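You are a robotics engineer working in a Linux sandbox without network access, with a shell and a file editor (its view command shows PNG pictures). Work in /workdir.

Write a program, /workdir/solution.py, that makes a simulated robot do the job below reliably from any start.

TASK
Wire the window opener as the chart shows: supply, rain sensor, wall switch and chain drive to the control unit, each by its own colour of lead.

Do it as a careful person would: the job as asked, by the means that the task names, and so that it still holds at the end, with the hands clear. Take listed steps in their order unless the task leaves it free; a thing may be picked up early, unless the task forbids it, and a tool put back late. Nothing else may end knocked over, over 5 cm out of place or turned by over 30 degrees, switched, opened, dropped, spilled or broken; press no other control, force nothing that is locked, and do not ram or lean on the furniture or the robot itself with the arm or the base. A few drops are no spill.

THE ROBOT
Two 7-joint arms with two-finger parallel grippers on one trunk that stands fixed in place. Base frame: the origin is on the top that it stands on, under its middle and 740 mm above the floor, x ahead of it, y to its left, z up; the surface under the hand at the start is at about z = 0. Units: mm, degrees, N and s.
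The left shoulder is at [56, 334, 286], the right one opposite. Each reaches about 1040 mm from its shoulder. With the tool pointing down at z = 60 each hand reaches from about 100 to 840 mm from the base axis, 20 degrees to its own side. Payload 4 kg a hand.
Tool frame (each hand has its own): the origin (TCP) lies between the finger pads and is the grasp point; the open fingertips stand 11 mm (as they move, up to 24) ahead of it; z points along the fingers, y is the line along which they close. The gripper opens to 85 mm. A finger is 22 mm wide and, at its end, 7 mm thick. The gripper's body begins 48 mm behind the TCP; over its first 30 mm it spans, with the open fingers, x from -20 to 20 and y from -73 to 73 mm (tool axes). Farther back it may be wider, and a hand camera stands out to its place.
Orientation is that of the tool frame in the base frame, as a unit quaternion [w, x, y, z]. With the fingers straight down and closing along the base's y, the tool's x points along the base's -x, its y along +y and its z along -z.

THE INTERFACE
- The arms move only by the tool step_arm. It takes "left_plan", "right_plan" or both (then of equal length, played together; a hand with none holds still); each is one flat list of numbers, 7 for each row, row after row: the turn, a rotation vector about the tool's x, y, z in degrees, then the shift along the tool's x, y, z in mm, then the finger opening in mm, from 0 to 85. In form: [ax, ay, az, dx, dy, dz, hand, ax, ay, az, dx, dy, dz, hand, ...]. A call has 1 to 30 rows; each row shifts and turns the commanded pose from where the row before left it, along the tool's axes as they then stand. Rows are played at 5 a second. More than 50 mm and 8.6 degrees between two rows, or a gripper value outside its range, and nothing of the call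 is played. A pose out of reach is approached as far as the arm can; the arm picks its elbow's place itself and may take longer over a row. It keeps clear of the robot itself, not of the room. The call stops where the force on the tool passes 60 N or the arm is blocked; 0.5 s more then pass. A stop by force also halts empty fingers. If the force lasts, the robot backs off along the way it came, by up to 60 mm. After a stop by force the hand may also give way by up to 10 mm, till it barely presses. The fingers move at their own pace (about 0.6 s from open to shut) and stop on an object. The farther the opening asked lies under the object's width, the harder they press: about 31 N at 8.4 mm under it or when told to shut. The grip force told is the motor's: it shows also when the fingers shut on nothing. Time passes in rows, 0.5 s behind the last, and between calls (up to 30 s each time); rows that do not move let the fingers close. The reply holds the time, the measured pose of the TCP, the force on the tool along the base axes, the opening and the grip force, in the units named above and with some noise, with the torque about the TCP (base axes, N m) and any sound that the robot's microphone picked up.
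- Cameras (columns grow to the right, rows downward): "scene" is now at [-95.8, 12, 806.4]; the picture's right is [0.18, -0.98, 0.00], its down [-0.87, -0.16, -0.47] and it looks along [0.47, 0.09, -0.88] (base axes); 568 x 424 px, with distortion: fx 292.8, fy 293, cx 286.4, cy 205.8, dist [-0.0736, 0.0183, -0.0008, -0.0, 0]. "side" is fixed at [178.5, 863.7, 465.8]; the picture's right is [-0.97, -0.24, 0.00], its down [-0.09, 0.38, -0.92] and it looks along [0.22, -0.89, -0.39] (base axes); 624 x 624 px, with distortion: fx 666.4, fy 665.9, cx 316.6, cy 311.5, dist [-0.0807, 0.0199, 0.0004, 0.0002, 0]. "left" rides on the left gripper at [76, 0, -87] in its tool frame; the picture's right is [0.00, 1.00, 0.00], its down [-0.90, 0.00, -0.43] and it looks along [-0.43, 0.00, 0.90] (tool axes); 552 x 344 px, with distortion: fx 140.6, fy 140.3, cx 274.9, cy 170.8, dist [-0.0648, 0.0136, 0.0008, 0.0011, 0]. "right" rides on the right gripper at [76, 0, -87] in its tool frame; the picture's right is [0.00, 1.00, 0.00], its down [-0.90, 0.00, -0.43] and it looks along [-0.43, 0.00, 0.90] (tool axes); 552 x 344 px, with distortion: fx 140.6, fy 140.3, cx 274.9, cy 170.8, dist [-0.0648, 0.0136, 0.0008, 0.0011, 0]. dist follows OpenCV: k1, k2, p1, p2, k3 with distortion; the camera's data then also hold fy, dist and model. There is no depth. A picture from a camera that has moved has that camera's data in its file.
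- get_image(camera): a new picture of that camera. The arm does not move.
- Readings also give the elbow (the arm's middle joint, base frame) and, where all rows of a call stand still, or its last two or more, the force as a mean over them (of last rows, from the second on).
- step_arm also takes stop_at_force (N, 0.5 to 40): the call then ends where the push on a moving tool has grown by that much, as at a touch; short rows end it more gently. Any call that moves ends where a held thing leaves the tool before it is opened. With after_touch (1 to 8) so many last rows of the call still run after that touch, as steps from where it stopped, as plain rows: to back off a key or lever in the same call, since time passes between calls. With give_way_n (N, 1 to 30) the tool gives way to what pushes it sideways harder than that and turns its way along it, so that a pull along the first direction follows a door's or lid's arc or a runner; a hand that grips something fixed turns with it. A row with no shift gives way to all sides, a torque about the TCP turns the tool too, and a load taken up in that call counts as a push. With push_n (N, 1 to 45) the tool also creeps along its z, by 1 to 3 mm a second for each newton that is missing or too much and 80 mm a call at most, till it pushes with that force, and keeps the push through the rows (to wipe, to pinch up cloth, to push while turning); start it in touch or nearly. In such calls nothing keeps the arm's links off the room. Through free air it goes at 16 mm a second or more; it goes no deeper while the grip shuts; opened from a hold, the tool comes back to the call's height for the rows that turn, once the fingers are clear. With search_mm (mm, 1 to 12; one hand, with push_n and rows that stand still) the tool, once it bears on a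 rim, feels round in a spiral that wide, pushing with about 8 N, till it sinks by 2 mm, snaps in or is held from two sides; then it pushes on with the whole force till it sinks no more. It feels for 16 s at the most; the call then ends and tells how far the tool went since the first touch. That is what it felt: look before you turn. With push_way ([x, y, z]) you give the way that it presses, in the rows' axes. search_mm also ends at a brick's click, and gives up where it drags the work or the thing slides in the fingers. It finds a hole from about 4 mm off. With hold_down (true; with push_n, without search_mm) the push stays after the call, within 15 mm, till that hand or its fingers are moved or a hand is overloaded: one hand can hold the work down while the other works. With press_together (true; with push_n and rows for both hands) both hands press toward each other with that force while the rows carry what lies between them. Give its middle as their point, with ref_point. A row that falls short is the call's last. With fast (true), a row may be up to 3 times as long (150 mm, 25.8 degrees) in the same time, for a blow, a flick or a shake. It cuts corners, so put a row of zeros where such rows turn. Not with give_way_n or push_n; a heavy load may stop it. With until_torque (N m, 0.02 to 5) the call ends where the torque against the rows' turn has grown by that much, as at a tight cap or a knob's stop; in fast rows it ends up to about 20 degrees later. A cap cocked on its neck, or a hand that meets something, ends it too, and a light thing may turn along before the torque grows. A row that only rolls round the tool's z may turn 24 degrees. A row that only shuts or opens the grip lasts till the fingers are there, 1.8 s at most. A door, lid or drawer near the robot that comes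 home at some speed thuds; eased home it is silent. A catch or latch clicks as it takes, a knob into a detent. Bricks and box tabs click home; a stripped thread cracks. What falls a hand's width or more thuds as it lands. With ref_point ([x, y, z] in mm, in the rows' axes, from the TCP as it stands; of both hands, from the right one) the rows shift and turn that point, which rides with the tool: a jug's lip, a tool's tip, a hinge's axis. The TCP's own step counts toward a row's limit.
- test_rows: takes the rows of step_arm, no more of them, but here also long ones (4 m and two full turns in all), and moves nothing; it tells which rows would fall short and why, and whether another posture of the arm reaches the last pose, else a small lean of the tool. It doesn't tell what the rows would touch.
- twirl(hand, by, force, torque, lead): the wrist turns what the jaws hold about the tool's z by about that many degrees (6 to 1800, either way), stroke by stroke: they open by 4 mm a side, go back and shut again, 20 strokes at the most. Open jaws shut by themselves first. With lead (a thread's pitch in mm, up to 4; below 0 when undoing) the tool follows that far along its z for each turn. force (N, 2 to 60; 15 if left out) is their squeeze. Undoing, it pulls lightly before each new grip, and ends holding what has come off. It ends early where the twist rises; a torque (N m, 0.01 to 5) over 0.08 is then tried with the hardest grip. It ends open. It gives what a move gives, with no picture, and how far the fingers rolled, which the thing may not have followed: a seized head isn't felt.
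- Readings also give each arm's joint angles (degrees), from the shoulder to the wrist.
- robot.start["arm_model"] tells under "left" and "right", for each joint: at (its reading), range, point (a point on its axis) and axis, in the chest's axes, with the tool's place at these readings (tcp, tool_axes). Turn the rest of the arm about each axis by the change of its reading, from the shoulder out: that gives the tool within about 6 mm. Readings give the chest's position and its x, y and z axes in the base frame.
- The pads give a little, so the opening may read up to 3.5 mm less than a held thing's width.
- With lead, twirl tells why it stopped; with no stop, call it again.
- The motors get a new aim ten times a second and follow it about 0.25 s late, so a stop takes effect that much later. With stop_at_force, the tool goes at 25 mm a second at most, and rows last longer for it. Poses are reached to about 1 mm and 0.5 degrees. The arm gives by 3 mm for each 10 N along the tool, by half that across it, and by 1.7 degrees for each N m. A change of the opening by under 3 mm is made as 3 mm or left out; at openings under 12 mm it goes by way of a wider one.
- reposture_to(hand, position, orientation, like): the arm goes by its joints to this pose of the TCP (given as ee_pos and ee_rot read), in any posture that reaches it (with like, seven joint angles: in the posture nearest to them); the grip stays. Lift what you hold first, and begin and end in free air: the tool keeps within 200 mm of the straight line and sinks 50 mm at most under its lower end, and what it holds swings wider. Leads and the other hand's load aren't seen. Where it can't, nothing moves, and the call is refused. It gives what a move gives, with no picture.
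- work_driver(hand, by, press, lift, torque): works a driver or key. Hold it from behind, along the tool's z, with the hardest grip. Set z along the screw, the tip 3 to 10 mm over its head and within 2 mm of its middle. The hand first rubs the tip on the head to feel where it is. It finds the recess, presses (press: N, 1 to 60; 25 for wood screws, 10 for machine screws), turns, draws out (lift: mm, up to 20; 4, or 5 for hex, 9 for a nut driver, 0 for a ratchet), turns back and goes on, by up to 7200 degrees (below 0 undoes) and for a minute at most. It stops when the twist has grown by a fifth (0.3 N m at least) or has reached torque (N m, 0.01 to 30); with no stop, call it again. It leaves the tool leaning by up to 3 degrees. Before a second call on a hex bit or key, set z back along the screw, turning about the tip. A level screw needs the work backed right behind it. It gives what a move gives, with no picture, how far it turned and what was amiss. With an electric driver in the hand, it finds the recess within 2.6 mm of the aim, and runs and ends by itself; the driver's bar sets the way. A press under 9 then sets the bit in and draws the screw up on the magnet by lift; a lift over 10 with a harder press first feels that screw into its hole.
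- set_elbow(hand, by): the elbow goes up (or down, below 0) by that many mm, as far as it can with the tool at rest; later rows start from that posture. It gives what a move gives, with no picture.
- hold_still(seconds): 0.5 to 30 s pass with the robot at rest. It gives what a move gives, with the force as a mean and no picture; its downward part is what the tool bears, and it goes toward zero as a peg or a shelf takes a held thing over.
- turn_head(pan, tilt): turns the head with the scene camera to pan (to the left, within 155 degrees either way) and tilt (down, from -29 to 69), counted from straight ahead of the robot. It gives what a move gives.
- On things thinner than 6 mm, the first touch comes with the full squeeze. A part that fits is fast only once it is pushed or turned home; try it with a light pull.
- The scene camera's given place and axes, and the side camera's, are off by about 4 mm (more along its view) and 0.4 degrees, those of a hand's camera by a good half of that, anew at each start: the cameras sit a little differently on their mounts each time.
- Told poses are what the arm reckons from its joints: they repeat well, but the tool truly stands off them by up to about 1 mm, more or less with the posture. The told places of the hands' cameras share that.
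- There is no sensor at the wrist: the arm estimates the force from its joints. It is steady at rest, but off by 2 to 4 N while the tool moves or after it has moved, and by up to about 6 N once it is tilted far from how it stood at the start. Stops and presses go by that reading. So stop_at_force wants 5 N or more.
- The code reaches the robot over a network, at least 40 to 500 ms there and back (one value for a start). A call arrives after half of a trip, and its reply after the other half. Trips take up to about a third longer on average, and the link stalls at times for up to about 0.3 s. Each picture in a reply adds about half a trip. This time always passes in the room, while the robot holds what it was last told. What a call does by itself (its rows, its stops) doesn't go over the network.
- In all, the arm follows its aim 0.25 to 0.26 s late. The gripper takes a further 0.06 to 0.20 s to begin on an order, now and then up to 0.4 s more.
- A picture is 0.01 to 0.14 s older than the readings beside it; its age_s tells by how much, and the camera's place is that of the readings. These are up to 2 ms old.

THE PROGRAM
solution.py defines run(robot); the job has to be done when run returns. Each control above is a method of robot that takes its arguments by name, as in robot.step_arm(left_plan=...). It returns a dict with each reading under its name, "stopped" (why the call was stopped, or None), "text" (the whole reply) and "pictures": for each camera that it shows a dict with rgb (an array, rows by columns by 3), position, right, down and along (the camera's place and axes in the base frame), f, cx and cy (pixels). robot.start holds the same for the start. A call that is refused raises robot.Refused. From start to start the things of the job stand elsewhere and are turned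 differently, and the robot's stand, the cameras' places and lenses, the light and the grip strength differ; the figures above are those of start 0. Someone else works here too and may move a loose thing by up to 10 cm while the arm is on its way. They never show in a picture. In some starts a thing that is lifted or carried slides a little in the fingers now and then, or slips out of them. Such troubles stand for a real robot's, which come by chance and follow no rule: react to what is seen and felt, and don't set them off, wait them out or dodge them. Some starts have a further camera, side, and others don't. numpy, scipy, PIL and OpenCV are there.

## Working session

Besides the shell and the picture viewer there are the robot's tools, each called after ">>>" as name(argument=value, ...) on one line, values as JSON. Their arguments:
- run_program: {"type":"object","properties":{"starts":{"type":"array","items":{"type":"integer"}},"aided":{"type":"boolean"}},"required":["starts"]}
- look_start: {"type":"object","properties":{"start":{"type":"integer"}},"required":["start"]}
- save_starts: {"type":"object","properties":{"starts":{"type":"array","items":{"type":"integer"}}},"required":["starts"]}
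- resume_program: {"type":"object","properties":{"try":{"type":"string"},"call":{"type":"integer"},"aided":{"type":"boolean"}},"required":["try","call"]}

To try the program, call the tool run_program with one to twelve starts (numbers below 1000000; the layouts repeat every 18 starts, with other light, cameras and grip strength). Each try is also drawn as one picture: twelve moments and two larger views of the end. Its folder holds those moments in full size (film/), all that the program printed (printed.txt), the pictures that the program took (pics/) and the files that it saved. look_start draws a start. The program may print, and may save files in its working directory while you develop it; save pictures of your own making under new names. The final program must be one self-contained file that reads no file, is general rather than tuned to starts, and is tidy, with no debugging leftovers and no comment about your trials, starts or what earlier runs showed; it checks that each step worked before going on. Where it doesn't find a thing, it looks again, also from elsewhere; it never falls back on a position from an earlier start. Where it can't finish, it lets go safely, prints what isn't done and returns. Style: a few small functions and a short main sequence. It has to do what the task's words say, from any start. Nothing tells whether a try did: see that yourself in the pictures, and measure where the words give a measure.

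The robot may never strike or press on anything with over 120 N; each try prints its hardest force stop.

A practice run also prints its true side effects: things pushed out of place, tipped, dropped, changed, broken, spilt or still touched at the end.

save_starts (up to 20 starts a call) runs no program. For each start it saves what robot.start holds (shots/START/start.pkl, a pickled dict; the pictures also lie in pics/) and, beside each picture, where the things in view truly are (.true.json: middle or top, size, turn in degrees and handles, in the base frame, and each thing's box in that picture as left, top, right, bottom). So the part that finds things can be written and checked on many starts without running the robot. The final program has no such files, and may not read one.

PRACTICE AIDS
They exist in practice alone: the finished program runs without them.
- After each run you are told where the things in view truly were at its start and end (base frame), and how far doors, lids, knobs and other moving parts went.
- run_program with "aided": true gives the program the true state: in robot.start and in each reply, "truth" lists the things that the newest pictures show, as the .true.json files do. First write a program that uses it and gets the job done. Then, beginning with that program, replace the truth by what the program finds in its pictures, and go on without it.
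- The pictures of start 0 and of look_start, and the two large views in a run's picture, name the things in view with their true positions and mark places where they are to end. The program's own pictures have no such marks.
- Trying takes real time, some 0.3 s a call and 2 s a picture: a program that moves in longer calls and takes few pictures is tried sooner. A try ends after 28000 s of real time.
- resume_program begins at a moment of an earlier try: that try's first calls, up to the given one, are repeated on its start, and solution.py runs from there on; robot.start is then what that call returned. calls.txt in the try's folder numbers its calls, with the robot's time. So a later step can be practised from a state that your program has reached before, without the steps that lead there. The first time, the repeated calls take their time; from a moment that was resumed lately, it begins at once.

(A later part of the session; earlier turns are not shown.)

```bash
cd /workdir/dev; sed -n '/^127 t/,/^219 t/p' ../runs/020_start32/log.txt | grep -v '^# pl\|get_i [lr]' | cut -c1-210
```

```text
127 t0 get_i scene red[423, 87, 38] red[425, 300, 38] blu[374, 49, 8] blu[426, 39, 38] yel[361, -142, 8] yel[408, -151, 8] bla[225, -27, 8] bla[273, -24, 8]
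# open_sockets () -> (rain sensor,wall switch,SWITCH,chain drive,MOTOR)
128 t288 step_ r n27 [398.7 40.6 136.5 160.3 -0. 11.9] F[-1 -1 1] g29.9
129 t289 step_ r n1 [398.6 40.6 136.3 160.3 -0. 11.9] F[-1 -1 1] g29.9
131 t294 step_ r n23 [292.6 176.5 150.5 -0.1 -0. -0.1] F[0 1 1] g29.9
132 t295 step_ r n1 [292.6 176.2 150.5 0.1 0.1 -0.2] F[0 1 1] g29.9
# clutter 16:0/0 8:0/0 0:0/0 -4:0/0 -8:0/0 -16:0/0 -26:0/2 -38:15/16 -50:16/16
# inspect (right,G(-4,0,r-8,t12,o24,d22.4),[-76.1 37.5 160.6],blue) -> ([-66.9 33.8 -20. ],.)
134 t298 step_ r n4 [364.7 53. 120.1 -20.3 0.1 12.2] F[-1 1 2] g24.1
135 t298 step_ r n1 [364.6 52.9 119.8 -20.4 -0. 12.2] F[-1 0 0] g24.1
136 t299 step_ r n1 [364.8 50.7 119.8 -19.8 -0.2 11.8] F[-1 0 1] g24.1
137 t300 step_ r n1 [364.6 50.7 119.7 -19.8 -0.2 11.8] F[-1 0 1] g24.1
138 t302 step_ r n4 [364.6 50.3 67.4 -19.9 0.4 12.1] F[1 0 2] g24.1
139 t303 step_ r n1 [364.5 50.4 67.4 -19.9 0.4 12.1] F[1 0 2] g24.1
140 t308 step_ r n21 [364.4 50.5 26.5 -20.3 -0.1 12.3] F[0 0 3] g24.1 stop_at_force
# entry -4
# straddle (right,G(-4,0,r0,t12,o24,d19.7),[-66.9 33.8 -20. ],-4) -> None
141 t309 step_ r n2 [364.4 50.4 26.9 -20.3 -0.2 11.8] F[0 0 3] g15.1 in[5.8 -1.2 20.5]
142 t312 step_ r n7 [364.2 50.9 81.2 -20.3 -0.2 11.8] F[0 -2 -2] g15.1 in[6. -0.8 20.9] stop_at_force
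# pick (right,G(-4,0,r0,t12,o24,d19.7),[-66.9 33.8 -20. ],.) -> G(-4,0,r0,t12,o24,d19.8)
143 t318 step_ r n12 [377.7 184.3 82.1 0.1 0.2 12.2] F[0 -2 0] g15.1 in[6. -0.6 20.8] stop_at_force
144 t320 step_ r n3 [378.4 184.1 57.5 0.1 -0.2 12.3] F[1 -1 2] g15.1 in[6.2 -1. 21.3]
145 t321 step_ r n2 [398.5 184.2 57.9 -0.3 0.1 11.5] F[0 -1 1] g15.1 in[5.3 -0.8 21.4]
146 t322 step_ r n1 [398.1 184.3 57.4 -0.3 0. 11.6] F[0 -1 1] g15.1 in[5.8 -0.7 21. ]
147 t327 step_ r n23 [411.3 185.2 57.5 -0.2 -0.4 11.3] F[-1 -1 0] g14.8 in[5.7 0. 21. ] stop_at_force stopped in row 23 (right): force
148 t328 step_ r n5 [411. 185. 57. -0.2 0.3 12.2] F[-7 -2 3] g14.8 in[5.8 0. 20.7]
149 t330 step_ r n5 [411.1 185.2 57.2 -0.3 -0.2 11.9] F[-12 -3 5] g14.8 in[5.7 0.1 20.8]
150 t332 step_ r n5 [411.9 184.5 57.5 0.3 -0.1 11.4] F[-18 -4 7] g14.8 in[6.1 -0.5 21.1]
151 t333 step_ r n5 [412.4 184.7 57.4 0.1 -0.1 11.6] F[-21 -6 7] g14.8 in[5.5 -0.3 20.9]
152 t335 step_ r n5 [413. 184.8 57. -0.2 -0.1 11.9] F[-24 -5 6] g15.1 in[5.9 -0.3 20.7]
153 t336 step_ r n5 [414.1 184.3 57.4 0.5 -0. 11.7] F[-27 -4 5] g15.1 in[5.8 -0.6 21. ]
154 t338 step_ r n5 [414.7 184.3 57.5 0.2 0.4 11.3] F[-30 -4 5] g15.1 in[5.3 -0.5 20.9]
155 t340 step_ r n5 [416.9 184.6 57.1 0.2 -0.1 11.7] F[-33 -4 2] g15.1 in[4.1 -0.4 20.3]
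156 t341 step_ r n5 [420.3 184.9 56.4 -0.2 -0.1 12.3] F[-33 -5 3] g14.8 in[0.7 -0.1 19. ]
157 t343 step_ r n5 [422.5 184.8 56.7 -0.2 -0.1 11.9] F[-35 -5 2] g14.8 in[-1.4 -0.2 18.8]
158 t345 step_ r n7 [422.1 184.5 56.3 -0.3 0.6 13. ] F[-11 4 -4] g14.8 in[-1.5 -0.3 19.5]
# press (right,[417. 184.5 57.4 -0.1 0. 12. ],[1.2 -0.6 1.7]) -> 36.39648944381498
159 t346 step_ r n2 [422. 184.5 56.3 -0.3 0.7 12.7] F[0 -1 1] g22.0
160 t348 step_ r n7 [399.4 180.3 61.1 -0.6 0.2 13.8] F[1 -1 1] g22.0 stop_at_force
161 t349 step_ r n2 [399. 183.4 62. -0.6 0.2 14. ] F[2 1 0] g15.1 in[18.4 -0.8 29.3]
162 t351 step_ r n5 [399.8 183. 62.4 -0.2 0.1 11.7] F[-3 1 4] g15.1 in[18.7 -1. 28.8]
163 t353 step_ r n5 [399.8 182.9 62.5 0.3 -0.3 11.6] F[-9 0 5] g15.1 in[18.8 -1.1 28.9]
164 t354 step_ r n5 [399.9 183.1 62.2 0.4 -0.2 11.6] F[-14 0 5] g15.1 in[18.8 -0.8 28.5]
165 t356 step_ r n5 [399.8 184.1 62. -0.3 -0.3 11.5] F[-19 0 4] g15.1 in[18.9 -1.1 28.3]
166 t358 step_ r n5 [401.5 183.9 62.3 0.2 0.1 11.8] F[-19 -2 3] g14.8 in[17. -1. 28.4]
167 t359 step_ r n4 [401.4 183.6 62. 0.1 0.6 12.5] F[-7 2 0] g15.1 in[16.9 -1.1 28.3]
# press (right,[396. 184.6 57.4 -0.1 0. 12. ],[1.7 1.2 0.4]) -> 20.397107470575623
168 t362 step_ r n12 [379.5 181.1 64.2 -0.8 0.8 13.9] F[7 2 2] g3.2 in[35.6 -3.2 36.9]
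# free_spot (right,G(-4,0,r0,t12,o24,d19.8),[-76.1 37.5 160.6],[-110 170 0],rain sensor) -> [321. 184.6 26.9 -0.1 0. 12. ]
169 t364 step_ r n5 [374.8 180.3 66. -1.1 0.6 14.4] F[2 -1 2] g3.2 in[36.5 -3.2 39.3] stop_at_force stopped in row 2 (right): force
170 t366 step_ r n14 [374.1 184.9 54.8 -0.5 1.1 14.9] F[1 1 5] g3.2 in[39.5 0.8 30. ] stop_at_force stopped in row 9 (right): force
171 t367 step_ r n2 [374.2 183.7 52.4 -0.5 1.1 14.9] F[-1 0 1] g38.2
172 t376 step_ r n25 [374.4 184.7 250.2 -0.5 1.1 14.9] F[0 -1 2] g38.2 stop_at_force
173 t380 step_ r n18 [408.2 -476.2 430.8 -22.3 -0.1 0. ] F[0 1 2] g29.9 j[14 10 47 75 -8 98 9]
174 t384 repos r n0 [410.7 -477.7 430.3 -21.8 -0.2 -0.1] F[1 -1 0] g29.9 j[-21 9 2 74 0 97 2]
blue lead: the plug did not snap in
175 t0 get_i scene red[423, 87, 37] red[425, 300, 38] blu[420, 184, 37] blu[426, 40, 38] yel[361, -142, 8] yel[408, -151, 8] bla[225, -27, 8] bla[273, -24, 8]
# open_sockets () -> (rain sensor,wall switch,SWITCH,chain drive,MOTOR)
176 t388 step_ l n11 [375.2 187.1 134.9 7. -0.2 11.8] F[0 0 0] g29.9
177 t390 step_ l n1 [375.2 186.2 134.8 7. -0. 11.8] F[-1 0 0] g29.9
# clutter 16:16/16 8:17/17 0:18/18 -4:17/17 -8:17/17 -16:16/17 -26:16/16 -38:12/14 -50:11/12
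# inspect (left,G(-4,0,r0,t12,o24,d19.7),[-30.6 175.2 6.8],blue) -> ([-21.8 167.4 2.5],.)
179 t392 step_ l n1 [378. 181. 119.9 2.5 -0. 12.1] F[-1 0 -1] g24.1
180 t392 step_ l n1 [378. 181. 119.9 2.5 -0. 12.1] F[-1 0 -1] g24.1
181 t394 step_ l n4 [378.3 182.4 66.5 2.5 0.1 12.1] F[0 0 -1] g24.1
182 t395 step_ l n1 [378.3 182.3 66.8 2.5 0.1 12.1] F[0 0 -1] g24.1
183 t395 step_ l n1 [378.4 180.6 67. 2.5 0.1 12.1] F[-1 0 0] g24.1
184 t396 step_ l n1 [378.4 180.7 66.9 2.5 0.1 12.1] F[-1 0 0] g24.1
185 t401 step_ l n21 [378.8 181.2 26.2 2.4 0.1 12.1] F[0 0 -1] g24.1 stop_at_force
186 t404 step_ l n11 [410. 182.5 26.3 2.5 0.1 12.1] F[-2 2 -1] g24.1 stop_at_force
# entry -36
# straddle (left,G(-4,0,r0,t12,o24,d19.7),[-21.8 167.4 2.5],-36) -> None
187 t404 step_ l n1 [409.9 182.2 31.5 2.5 0.1 12.2] F[0 0 0] g24.1
188 t406 step_ l n2 [409.6 184. 31.3 2.8 -0.1 12.1] F[0 4 -1] g15.5 in[11.1 0.5 -2.4]
189 t409 step_ l n13 [410.2 183.8 25.8 3. 0.1 12.1] F[-1 4 0] g14.4 in[11.7 0.3 -7.9] stop_at_force stopped in row 12 (left): force
190 t410 step_ l n2 [410.2 183.9 25.8 2.9 0.2 12.1] F[-1 5 1] g14.4 in[11.7 0.4 -7.9]
191 t411 step_ l n8 [404. 180.7 25.6 2. 0.1 11.8] F[-12 -2 2] g14.4 in[10.9 1. -8.3] stop_at_force stopped in row 3 (left): force
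192 t414 step_ l n7 [409.9 182.6 80.6 2.5 -0. 11.9] F[-1 -1 -2] g14.4 in[11. 1. -8.3] stop_at_force
# pick (left,G(-4,0,r0,t12,o24,d19.7),[-21.8 167.4 2.5],.) -> G(-4,0,r0,t12,o24,d18.7)
193 t416 step_ l n3 [379.3 185.4 81.7 0.2 -0. 12.2] F[0 -1 0] g14.4 in[10.7 0.4 -8.2] stop_at_force
194 t417 step_ l n3 [379. 185.5 55.5 -0.3 0.2 12.1] F[1 1 -1] g14.4 in[11. 0.4 -8.4]
195 t418 step_ l n3 [399.6 186. 56.6 0.3 -0.5 11.6] F[-1 0 0] g14.4 in[11.3 0.1 -8.3]
196 t419 step_ l n1 [399.5 185.6 56.5 0.2 -0.4 11.6] F[0 0 0] g14.4 in[11.4 0.7 -8.4]
197 t422 step_ l n23 [404. 185.6 56.2 -0. -0.3 11.6] F[-2 0 -1] g14.4 in[11. 0.7 -8.8] stop_at_force stopped in row 13 (left): force
198 t427 step_ l n5 [413.8 185.3 60.4 -0.5 -0.1 12.2] F[-3 0 0] g14.4 in[11.2 1.2 -8.4] push_n,search_mm,push_way the left tool went since the first touch: [10.1, -0.7, 4.3] / stopped in row 5 (left): it sank a
199 t429 step_ l n5 [415.1 185.5 60.4 -0.1 0.2 11.9] F[-9 -2 1] g14.4 in[10.9 0.4 -8.5]
200 t430 step_ l n5 [415.3 185.2 60.6 -0.1 0.4 11.6] F[-15 -2 2] g14.4 in[10.6 1.1 -8.4]
201 t432 step_ l n5 [415.5 185. 60.4 -0.2 0.1 11.9] F[-23 -3 4] g14.4 in[11.5 0.9 -8.4]
202 t433 step_ l n5 [415.7 183.8 60.5 -0.2 -0.4 11.6] F[-30 -4 1] g14.4 in[11.2 0.9 -8.4]
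203 t435 step_ l n5 [417.3 182.6 58.9 -0.1 0.2 11.7] F[-33 -6 -1] g14.4 in[9.8 0.5 -9.3]
204 t436 step_ l n5 [421.2 181.7 57.6 0. 0.1 12.1] F[-32 -5 -3] g14.4 in[6.1 0.7 -10.4]
205 t438 step_ l n5 [424.1 181.6 57.3 0.2 -0.1 11.8] F[-34 -4 -3] g14.4 in[3.1 0.6 -10.3]
206 t440 step_ l n6 [422.9 180.7 60.8 1. -0.6 12.7] F[-6 0 -1] g14.4 in[2.6 0.8 -10.9]
# press (left,[418.3 185.6 56.3 0. 0. 12. ],[0.7 1. -1.2]) -> 35.2043009991458
207 t442 step_ l n2 [422.1 180.4 60.7 1. -0.6 12.7] F[0 1 0] g22.0
208 t444 step_ l n7 [392.8 186.2 57.4 0.1 -0.2 12.2] F[-1 0 0] g22.0 stop_at_force
209 t445 step_ l n2 [392.7 186.1 57.3 0.1 -0.2 12.2] F[-1 0 0] g14.4 in[-8.4 1.1 -2.5]
210 t447 step_ l n5 [396.9 186.3 57.1 0. 0.3 12.1] F[0 0 0] g14.4 in[-8.5 0.3 -2.7]
211 t448 step_ l n5 [401.3 186.4 56.6 -0. -0.2 12.2] F[0 1 0] g14.4 in[-7.8 0.4 -3.1]
212 t449 step_ l n1 [401.2 186.4 56.7 -0. -0.2 12.2] F[0 1 0] g14.4 in[-8.7 0.4 -3.2]
# press (left,[397.3 185.6 56.3 0. 0. 12. ],[-0.7 -0.2 -0.2]) -> 0
213 t452 step_ l n12 [367.1 186.2 57.1 -0. -0.2 12.2] F[0 1 -1] g14.4 in[-8.7 0.2 -2.8]
# free_spot (left,G(-4,0,r0,t12,o24,d18.7),[-30.6 175.2 6.8],[-110 170 0],rain sensor) -> [337.3 155.5 25.8 0. 0. 12. ]
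214 t455 step_ l n4 [337.7 155.7 66.3 0.1 -0.2 11.8] F[0 1 -1] g14.4 in[-8.2 0.7 -3.4] stop_at_force
215 t458 step_ l n14 [337.5 155.6 26.7 0. 0.3 12.1] F[-1 1 -1] g14.4 in[-9. 0.6 -3.3] stop_at_force
216 t459 step_ l n2 [337.5 155.7 26.7 0. 0.3 12.1] F[-1 1 -1] g38.5
217 t469 step_ l n28 [338.9 154.7 250.2 0. 0.3 12.1] F[-2 0 -1] g38.5 stop_at_force
218 t472 step_ l n10 [412.1 477.7 429.3 21.9 -0.1 -0. ] F[0 0 0] g30.2 j[-8 9 19 74 -3 97 4]
blue lead: the plug did not snap in
219 t0 get_i scene red[423, 88, 37] red[425, 300, 38] blu[337, 150, 11] blu[426, 39, 38] yel[361, -142, 8] yel[408, -151, 8] bla[225, -27, 8] bla[273, -24, 8]
```

```bash
cd /workdir/dev; sed -n '/^279 t/,/^342 t/p' ../runs/020_start32/log.txt | grep -v '^# pl\|get_i [lr]' | cut -c1-210;  sed -n '/^162 t/,/^195 t/p' ../runs/020_start27/log.txt | grep -v '^# pl\|get_i [lr]' | cut -c1-210
```

```text
279 t0 get_i scene red[423, 87, 37] red[425, 300, 38] blu[427, 185, 38] blu[426, 39, 38] yel[380, -1, 8] yel[427, -9, 38] bla[225, -27, 8] bla[273, -24, 8]
# open_sockets () -> (wall switch,chain drive,MOTOR)
280 t601 step_ r n14 [352.9 -23.7 135. 34.5 0.1 11.9] F[0 0 0] g29.9
281 t603 step_ r n1 [351.8 -22.7 135. 34.5 0.1 11.9] F[0 1 2] g29.9
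283 t605 step_ r n6 [311.9 122. 149.6 -0.2 -0.1 -0.1] F[0 -1 1] g29.9
284 t606 step_ r n1 [312.2 121.5 149.9 -0.1 0. -0. ] F[0 -1 1] g29.9
# clutter 16:9/9 8:15/15 0:15/15 -4:15/15 -8:15/16 -16:12/15 -26:15/15 -38:15/16 -50:15/15
# inspect (right,G(-8,0,r0,t12,o21,d19.7),[-57.7 -18.1 34.3],yellow) -> ([-60.8 -18.4 36.8],.)
286 t608 step_ r n6 [358.3 -19.2 119.6 36.6 -0.2 12.4] F[0 0 2] g24.1
287 t609 step_ r n1 [358.2 -18.9 119.6 36.4 -0.3 12.2] F[0 0 2] g24.1
288 t610 step_ r n4 [359.1 -18.1 66.4 36.9 0. 11.9] F[1 1 4] g24.1
289 t611 step_ r n1 [359.3 -18. 66.8 36.9 0. 11.9] F[1 1 4] g24.1
290 t616 step_ r n21 [359. -17.8 25.9 36.9 0. 11.9] F[-1 1 3] g24.1 stop_at_force
291 t618 step_ r n4 [369. -11.3 26.3 36.9 0. 11.9] F[0 0 0] g24.1 stop_at_force
# entry -20
# straddle (right,G(-8,0,r0,t12,o24,d19.7),[-60.8 -18.4 36.8],-20) -> None
292 t619 step_ r n2 [369.1 -11.4 26.1 36.4 0.1 11.9] F[0 -1 1] g15.1 in[15.4 0.3 21.7]
293 t621 step_ r n8 [340. -32.5 31.2 37. 0.1 11.9] F[1 0 2] g15.1 in[16.1 -0.3 22. ] stop_at_force
294 t624 step_ r n7 [339.7 -33.2 86.2 36.9 -0.2 12.3] F[0 0 0] g15.1 in[15.2 -0.6 21.9] stop_at_force
# pick (right,G(-8,0,r0,t12,o24,d19.7),[-60.8 -18.4 36.8],.) -> G(-8,0,r0,t12,o24,d19.0)
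295 t630 step_ r n11 [374. -150. 81.8 0.1 0.3 11.8] F[1 0 -1] g15.1 in[14.7 -0.8 22.3] stop_at_force
296 t631 step_ r n3 [373.6 -150.5 56.3 -0.1 0. 12.2] F[1 -1 2] g15.1 in[15.1 -0.5 22. ]
297 t632 step_ r n3 [393.6 -149.8 56.7 -0. -0.1 11.6] F[-1 0 1] g15.1 in[15.2 -0.8 22.2]
298 t633 step_ r n1 [393.7 -150.3 56.9 -0. -0.1 11.6] F[-1 1 1] g15.1 in[16.1 -0.3 22.6]
299 t637 step_ r n23 [402. -150.6 57. 0.2 -0.3 11.6] F[-2 -1 0] g15.1 in[15.8 -0.6 22.6] stop_at_force stopped in row 17 (right): force
300 t654 step_ r n5 [403.1 -150.5 57.5 0.2 0.4 11.8] F[-7 0 5] g14.8 in[14.7 -0.3 22. ] push_n,search_mm,push_way the right tool went since the first touch: [1.0, 0.1, 0.7]
301 t656 step_ r n5 [403.3 -150.4 57.8 0.2 -0.3 11.4] F[-14 1 6] g14.8 in[14.6 -0.4 22.1]
302 t657 step_ r n5 [404.6 -150.5 57.6 -0. -0.1 11.4] F[-20 2 6] g15.1 in[15.4 -0.5 22.1]
303 t659 step_ r n5 [405.4 -150.6 57.3 0.2 -0.3 11.6] F[-26 2 7] g15.1 in[14.3 -0.6 22.6]
304 t660 step_ r n5 [405.7 -150.4 57.1 -0. -0.2 11.6] F[-31 0 5] g15.1 in[15.1 -0.5 22.6]
305 t662 step_ r n5 [407. -150.3 55.8 0.1 -0. 11.6] F[-34 0 5] g15.1 in[14.1 -0.3 21.1]
306 t664 step_ r n5 [410.3 -150.6 55.3 -0. 0. 11.9] F[-35 3 2] g15.1 in[10.6 -0.6 20.9]
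307 t665 step_ r n5 [413.9 -150.3 55.5 -0. -0.1 11.8] F[-35 3 4] g15.1 in[7.3 -0.3 19.4]
308 t667 step_ r n5 [417.7 -150.4 55.5 -0.2 0.3 11.9] F[-35 3 0] g15.1 in[3.5 -0.3 18.6]
309 t669 step_ r n7 [416.7 -149.9 54.7 -0.9 0.8 13.4] F[-7 1 -8] g15.1 in[4. 0.2 19.1]
# press (right,[412.9 -150.5 56.6 -0.1 0. 12. ],[0.7 -1.1 1.9]) -> 36.10322060676496
310 t670 step_ r n2 [416.5 -149.9 54.8 -0.9 0.8 13.2] F[-1 0 2] g22.0
311 t672 step_ r n6 [392.7 -149.7 61.1 -0.1 0.1 13.4] F[0 0 1] g22.0 stop_at_force
312 t673 step_ r n2 [392.7 -149.5 61.2 0. 0.2 13.6] F[1 1 1] g14.8 in[25. -0.4 29.9]
313 t675 step_ r n5 [393.1 -149.7 61.3 0.2 -0.3 11.8] F[-8 -1 4] g14.8 in[25.5 0.3 29.1]
314 t676 step_ r n5 [393.3 -149.8 60.6 -0.2 0. 11.5] F[-14 2 4] g14.8 in[25.4 0.1 29.2]
315 t678 step_ r n5 [393.5 -150.8 60.9 0.1 -0.4 11.2] F[-20 1 5] g14.8 in[25.3 -0.9 29.4]
316 t680 step_ r n5 [394.8 -150.7 60.3 0.2 -0.3 11.8] F[-25 1 6] g14.8 in[23.8 -0.7 28.8]
317 t681 step_ r n5 [395.7 -151.1 60.6 -0.2 0.1 11.5] F[-28 2 6] g15.1 in[24.2 -1.2 28. ]
318 t683 step_ r n5 [402.7 -150.5 61.4 -0.2 0.3 12.2] F[-21 -1 3] g15.1 in[17.1 -0.5 26.6]
319 t684 step_ r n4 [402.4 -150.3 61.3 -0.2 0.1 13.4] F[-4 -1 -3] g14.8 in[16.8 -0.3 26.9]
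# press (right,[395.9 -150.4 56.6 -0.1 0. 12. ],[0.7 0.6 0.9]) -> 29.00156241150288
320 t687 step_ r n12 [371.2 -148. 63.5 -0.3 0.4 14.2] F[2 -1 1] g14.8 in[23.3 0. 33.3]
# free_spot (right,G(-8,0,r0,t12,o24,d19.0),[-57.7 -18.1 34.3],[-110 -165 0],wall switch) -> [331.9 -150.4 26.1 -0.1 0. 12. ]
321 t689 step_ r n4 [331.7 -151.5 67.2 -0.3 0.4 11.8] F[-1 1 1] g14.8 in[24.1 0.5 32.8] stop_at_force
322 t693 step_ r n14 [332. -149.1 34.3 -0.2 0. 11.9] F[1 0 1] g14.8 in[23.9 0.8 31.9] stop_at_force stopped in row 13 (right): force
323 t694 step_ r n2 [332. -149. 34.5 -0.2 0.1 11.9] F[1 1 1] g38.2
324 t699 step_ r n27 [333.9 -147. 134.1 -0.1 -0.3 11.9] F[2 3 -1] g38.2 stop_at_force stopped in row 14 (right): force
325 t700 step_ r n4 [317.3 -149. 123.4 -0.1 -0.3 11.9] F[3 3 -1] g38.2 stop_at_force
326 t702 step_ r n2 [316.9 -148.8 122.9 -0.1 -0.3 11.9] F[0 1 1] g69.8
327 t704 step_ r n16 [317.4 -147.5 135.4 -0.2 -0.6 11.9] F[2 4 -3] g69.8 stop_at_force stopped in row 3 (right): force
328 t705 step_ r n4 [302.2 -147.9 125.7 -0.3 -0.5 11.9] F[5 3 -3] g69.8 stop_at_force
329 t708 step_ r n2 [303.5 -146.2 124.1 -0.4 -0.9 11.8] F[0 0 0] g85.3
330 t709 step_ r n16 [303.6 -146.7 128.6 -0.2 -1.1 11.5] F[2 2 -3] g85.0 stop_at_force stopped in row 2 (right): force
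331 t711 step_ r n6 [287.2 -122.2 119.3 -0.1 -0.9 11.7] F[1 0 1] g85.3 stop_at_force
332 t712 step_ r n2 [287.2 -122.3 119.4 -0.2 -0.8 11.7] F[1 0 1] g85.3
333 t713 step_ r n17 [289. -120.5 136.3 -0.5 -1.4 11.6] F[6 3 -4] g85.0 stop_at_force stopped in row 4 (right): force
334 t715 step_ r n9 [287. -134.1 129.5 -1.1 -2.3 11.2] F[4 3 -4] g85.0 stop_at_force stopped in row 5 (right): force
335 t716 step_ r n2 [287.1 -134.2 129.6 -1.1 -2.3 11.2] F[5 3 -4] g85.0
336 t718 step_ r n16 [290.8 -131.8 145. -2. -4. 10.6] F[6 4 -9] g85.0 stop_at_force stopped in row 4 (right): force
337 t720 step_ r n9 [272.4 -82.6 137.1 -1.6 -3.2 11. ] F[1 -1 0] g85.3 stop_at_force
338 t722 step_ r n2 [272.5 -82.9 137.3 -1.6 -3.2 11. ] F[1 -1 0] g85.3
339 t727 step_ r n15 [271.8 -82.5 250.3 -1.4 -3.1 10.9] F[0 0 0] g85.3 stop_at_force
340 t730 step_ r n12 [409.5 -478.5 429.9 -22. 0.4 0. ] F[1 0 2] g29.9 j[14 11 49 75 -9 98 11]
341 t732 repos r n0 [410.2 -477.8 430. -22. 0.2 -0. ] F[0 0 0] g30.2 j[-22 9 1 74 0 97 1]
yellow lead: the plug did not snap in
342 t0 get_i scene red[423, 87, 37] red[425, 300, 38] blu[427, 185, 38] blu[426, 39, 38] yel[351, -258, 8] yel[426, -9, 38] bla[225, -27, 8] bla[270, -26, 8]
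162 t0 get_i scene red[424, 86, 39] red[425, 300, 38] blu[427, 185, 38] blu[338, 57, 10] yel[336, -83, 8] yel[383, -96, 8] bla[238, -131, 8] bla[281, -153, 8]
# open_sockets () -> (RAIN,wall switch,SWITCH,chain drive,MOTOR)
163 t414 step_ l n19 [354.3 89.5 134.8 -108.8 0.2 11.9] F[0 1 0] g30.0
164 t416 step_ l n1 [354.3 89.9 135.1 -108.8 0.3 12. ] F[0 0 0] g30.0
# clutter 16:0/0 8:0/0 0:0/0 -4:0/0 -8:0/0 -16:0/0 -26:6/6 -38:7/7 -50:7/6
# inspect (left,G(-4,0,r0,t12,o24,d19.7),[-97.6 43. -108.8],blue) -> ([-101.4 42.9 -101.2],.)
166 t418 step_ l n2 [339.8 65.6 119.4 -101.1 -0.5 12.1] F[0 0 1] g24.0
167 t419 step_ l n1 [340. 65.9 119.7 -101.3 -0.4 12.1] F[0 0 1] g24.0
168 t420 step_ l n4 [339.7 65.3 66.7 -101.4 0.3 11.8] F[-1 -1 0] g24.0
169 t421 step_ l n1 [339.6 65.3 66.8 -101.3 0.4 11.8] F[-1 -1 -1] g24.0
170 t426 step_ l n21 [339.5 65. 25.9 -101.4 -0.2 12. ] F[-1 -1 2] g24.0 stop_at_force
# entry -4
# straddle (left,G(-4,0,r0,t12,o24,d19.7),[-101.4 42.9 -101.2],-4) -> None
171 t428 step_ l n2 [339.4 65.1 25.9 -101.3 -0. 12. ] F[-1 -1 2] g14.8 in[4.7 -0.2 17.3]
172 t431 step_ l n7 [339.8 65.9 81.1 -101.3 -0. 12. ] F[-1 1 -1] g14.8 in[4.8 0.2 16.5] stop_at_force
# pick (left,G(-4,0,r0,t12,o24,d19.7),[-101.4 42.9 -101.2],.) -> G(-4,0,r0,t12,o24,d18.8)
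173 t435 step_ l n15 [378.9 37.6 81.6 -0.3 0.3 11.9] F[-2 0 1] g15.1 in[4.7 -0.4 16.9] stop_at_force
174 t436 step_ l n3 [378.1 39.1 56.4 0.1 -0.1 11.9] F[-1 0 2] g15.1 in[4.5 -0.9 16.7]
175 t438 step_ l n3 [399. 38.3 56.2 0.1 -0.2 11.9] F[-2 2 -1] g15.1 in[4.5 -0.8 17.5]
176 t439 step_ l n1 [398.8 38.4 56.3 0.1 -0.2 11.9] F[-2 2 -1] g15.1 in[4.9 -0.7 16.7]
177 t443 step_ l n23 [406. 38. 56. -0.1 0. 11.6] F[-2 1 0] g15.1 in[4.6 -0. 17.3] stop_at_force stopped in row 16 (left): force
178 t454 step_ l n5 [409.9 38. 60.6 0.4 1.3 10.6] F[-3 1 -1] g14.8 in[5.1 -0.6 16.8] push_n,search_mm,push_way the left tool went since the first touch: [4.3, -0.2, 4.6] / stopped in row 5 (left): it sank and b
179 t456 step_ l n5 [409.9 38.6 60.1 -0.1 0.2 11.1] F[-9 3 2] g14.8 in[4.8 -0.3 17.4]
180 t458 step_ l n5 [409.7 38.9 59.8 -0.4 -0.1 11.5] F[-16 1 3] g14.8 in[5. -0.2 17.1]
181 t459 step_ l n5 [409.7 38.7 59.7 -0.2 0.3 11.7] F[-22 3 5] g14.8 in[4.9 -0.3 17.1]
182 t461 step_ l n5 [409.8 38.7 59.7 -0.2 0.1 11.7] F[-28 1 5] g14.8 in[4.8 -0.3 17. ]
183 t463 step_ l n5 [409.9 38.7 59.8 -0.2 0. 11.5] F[-30 0 6] g14.8 in[4.8 -0.3 17.1]
184 t465 step_ l n5 [409.9 38.8 59.7 -0. -0.2 11.4] F[-29 -1 6] g14.8 in[4.8 -0.3 17. ]
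185 t467 step_ l n5 [410. 38.8 59.8 -0.1 -0.2 11.3] F[-30 -2 5] g14.8 in[4.8 -0.3 17.1]
186 t468 step_ l n5 [410. 38.7 59.8 -0.1 0.1 11.3] F[-30 -3 5] g14.8 in[4.8 -0.3 17.1]
187 t471 step_ l n5 [410.1 38.6 59.8 -0.1 0.5 11.2] F[-2 2 -1] g14.8 in[4.7 -0.3 17. ] stops so far: 1 / stopped in row 5 (left): the arm was blocked
# press (left,[417.6 38.5 56.4 -0.1 0. 12. ],[-1.2 0.5 1.5]) -> 28.996972141476416
188 t474 step_ l n12 [376.1 38.5 60.2 -0.1 0.5 11.1] F[1 1 -1] g14.8 in[4.6 -0.4 17.4] stops so far: 1
# free_spot (left,G(-4,0,r0,t12,o24,d18.8),[-97.6 43. -108.8],[-110 24 0],RAIN) -> [321.6 8.6 25.9 -0.1 0. 12. ]
189 t477 step_ l n6 [321.8 9. 65.9 -0.2 0.1 11.7] F[1 1 0] g14.8 in[3.8 0. 17. ] stop_at_force stops so far: 1
190 t481 step_ l n14 [321.7 8.6 26.3 -0.2 0.1 12.2] F[0 1 2] g14.8 in[4.9 -0.4 16.7] stop_at_force stops so far: 1
191 t483 step_ l n2 [321.7 8.7 26.2 -0.2 0.1 12.2] F[0 1 2] g37.9 stops so far: 1
192 t492 step_ l n28 [321.4 9.5 250.1 -0.2 0. 12.1] F[-1 1 -1] g37.9 stop_at_force stops so far: 1
193 t496 step_ l n13 [406.9 478.1 429. 22.3 -0.4 -0.2] F[-3 0 -2] g30.0 j[100 -30 84 76 30 105 -30] stops so far: 1
194 t502 repos l n0 [410.3 476.5 430. 21.9 0.2 -0.1] F[-2 -1 2] g30.0 j[-21 9 2 74 0 97 1] stops so far: 1
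blue lead: the plug did not snap in
195 t0 get_i scene red[424, 86, 38] red[425, 300, 38] blu[427, 185, 38] blu[327, 17, 10] yel[336, -83, 8] yel[383, -96, 8] bla[238, -131, 8] bla[281, -153, 8]
```

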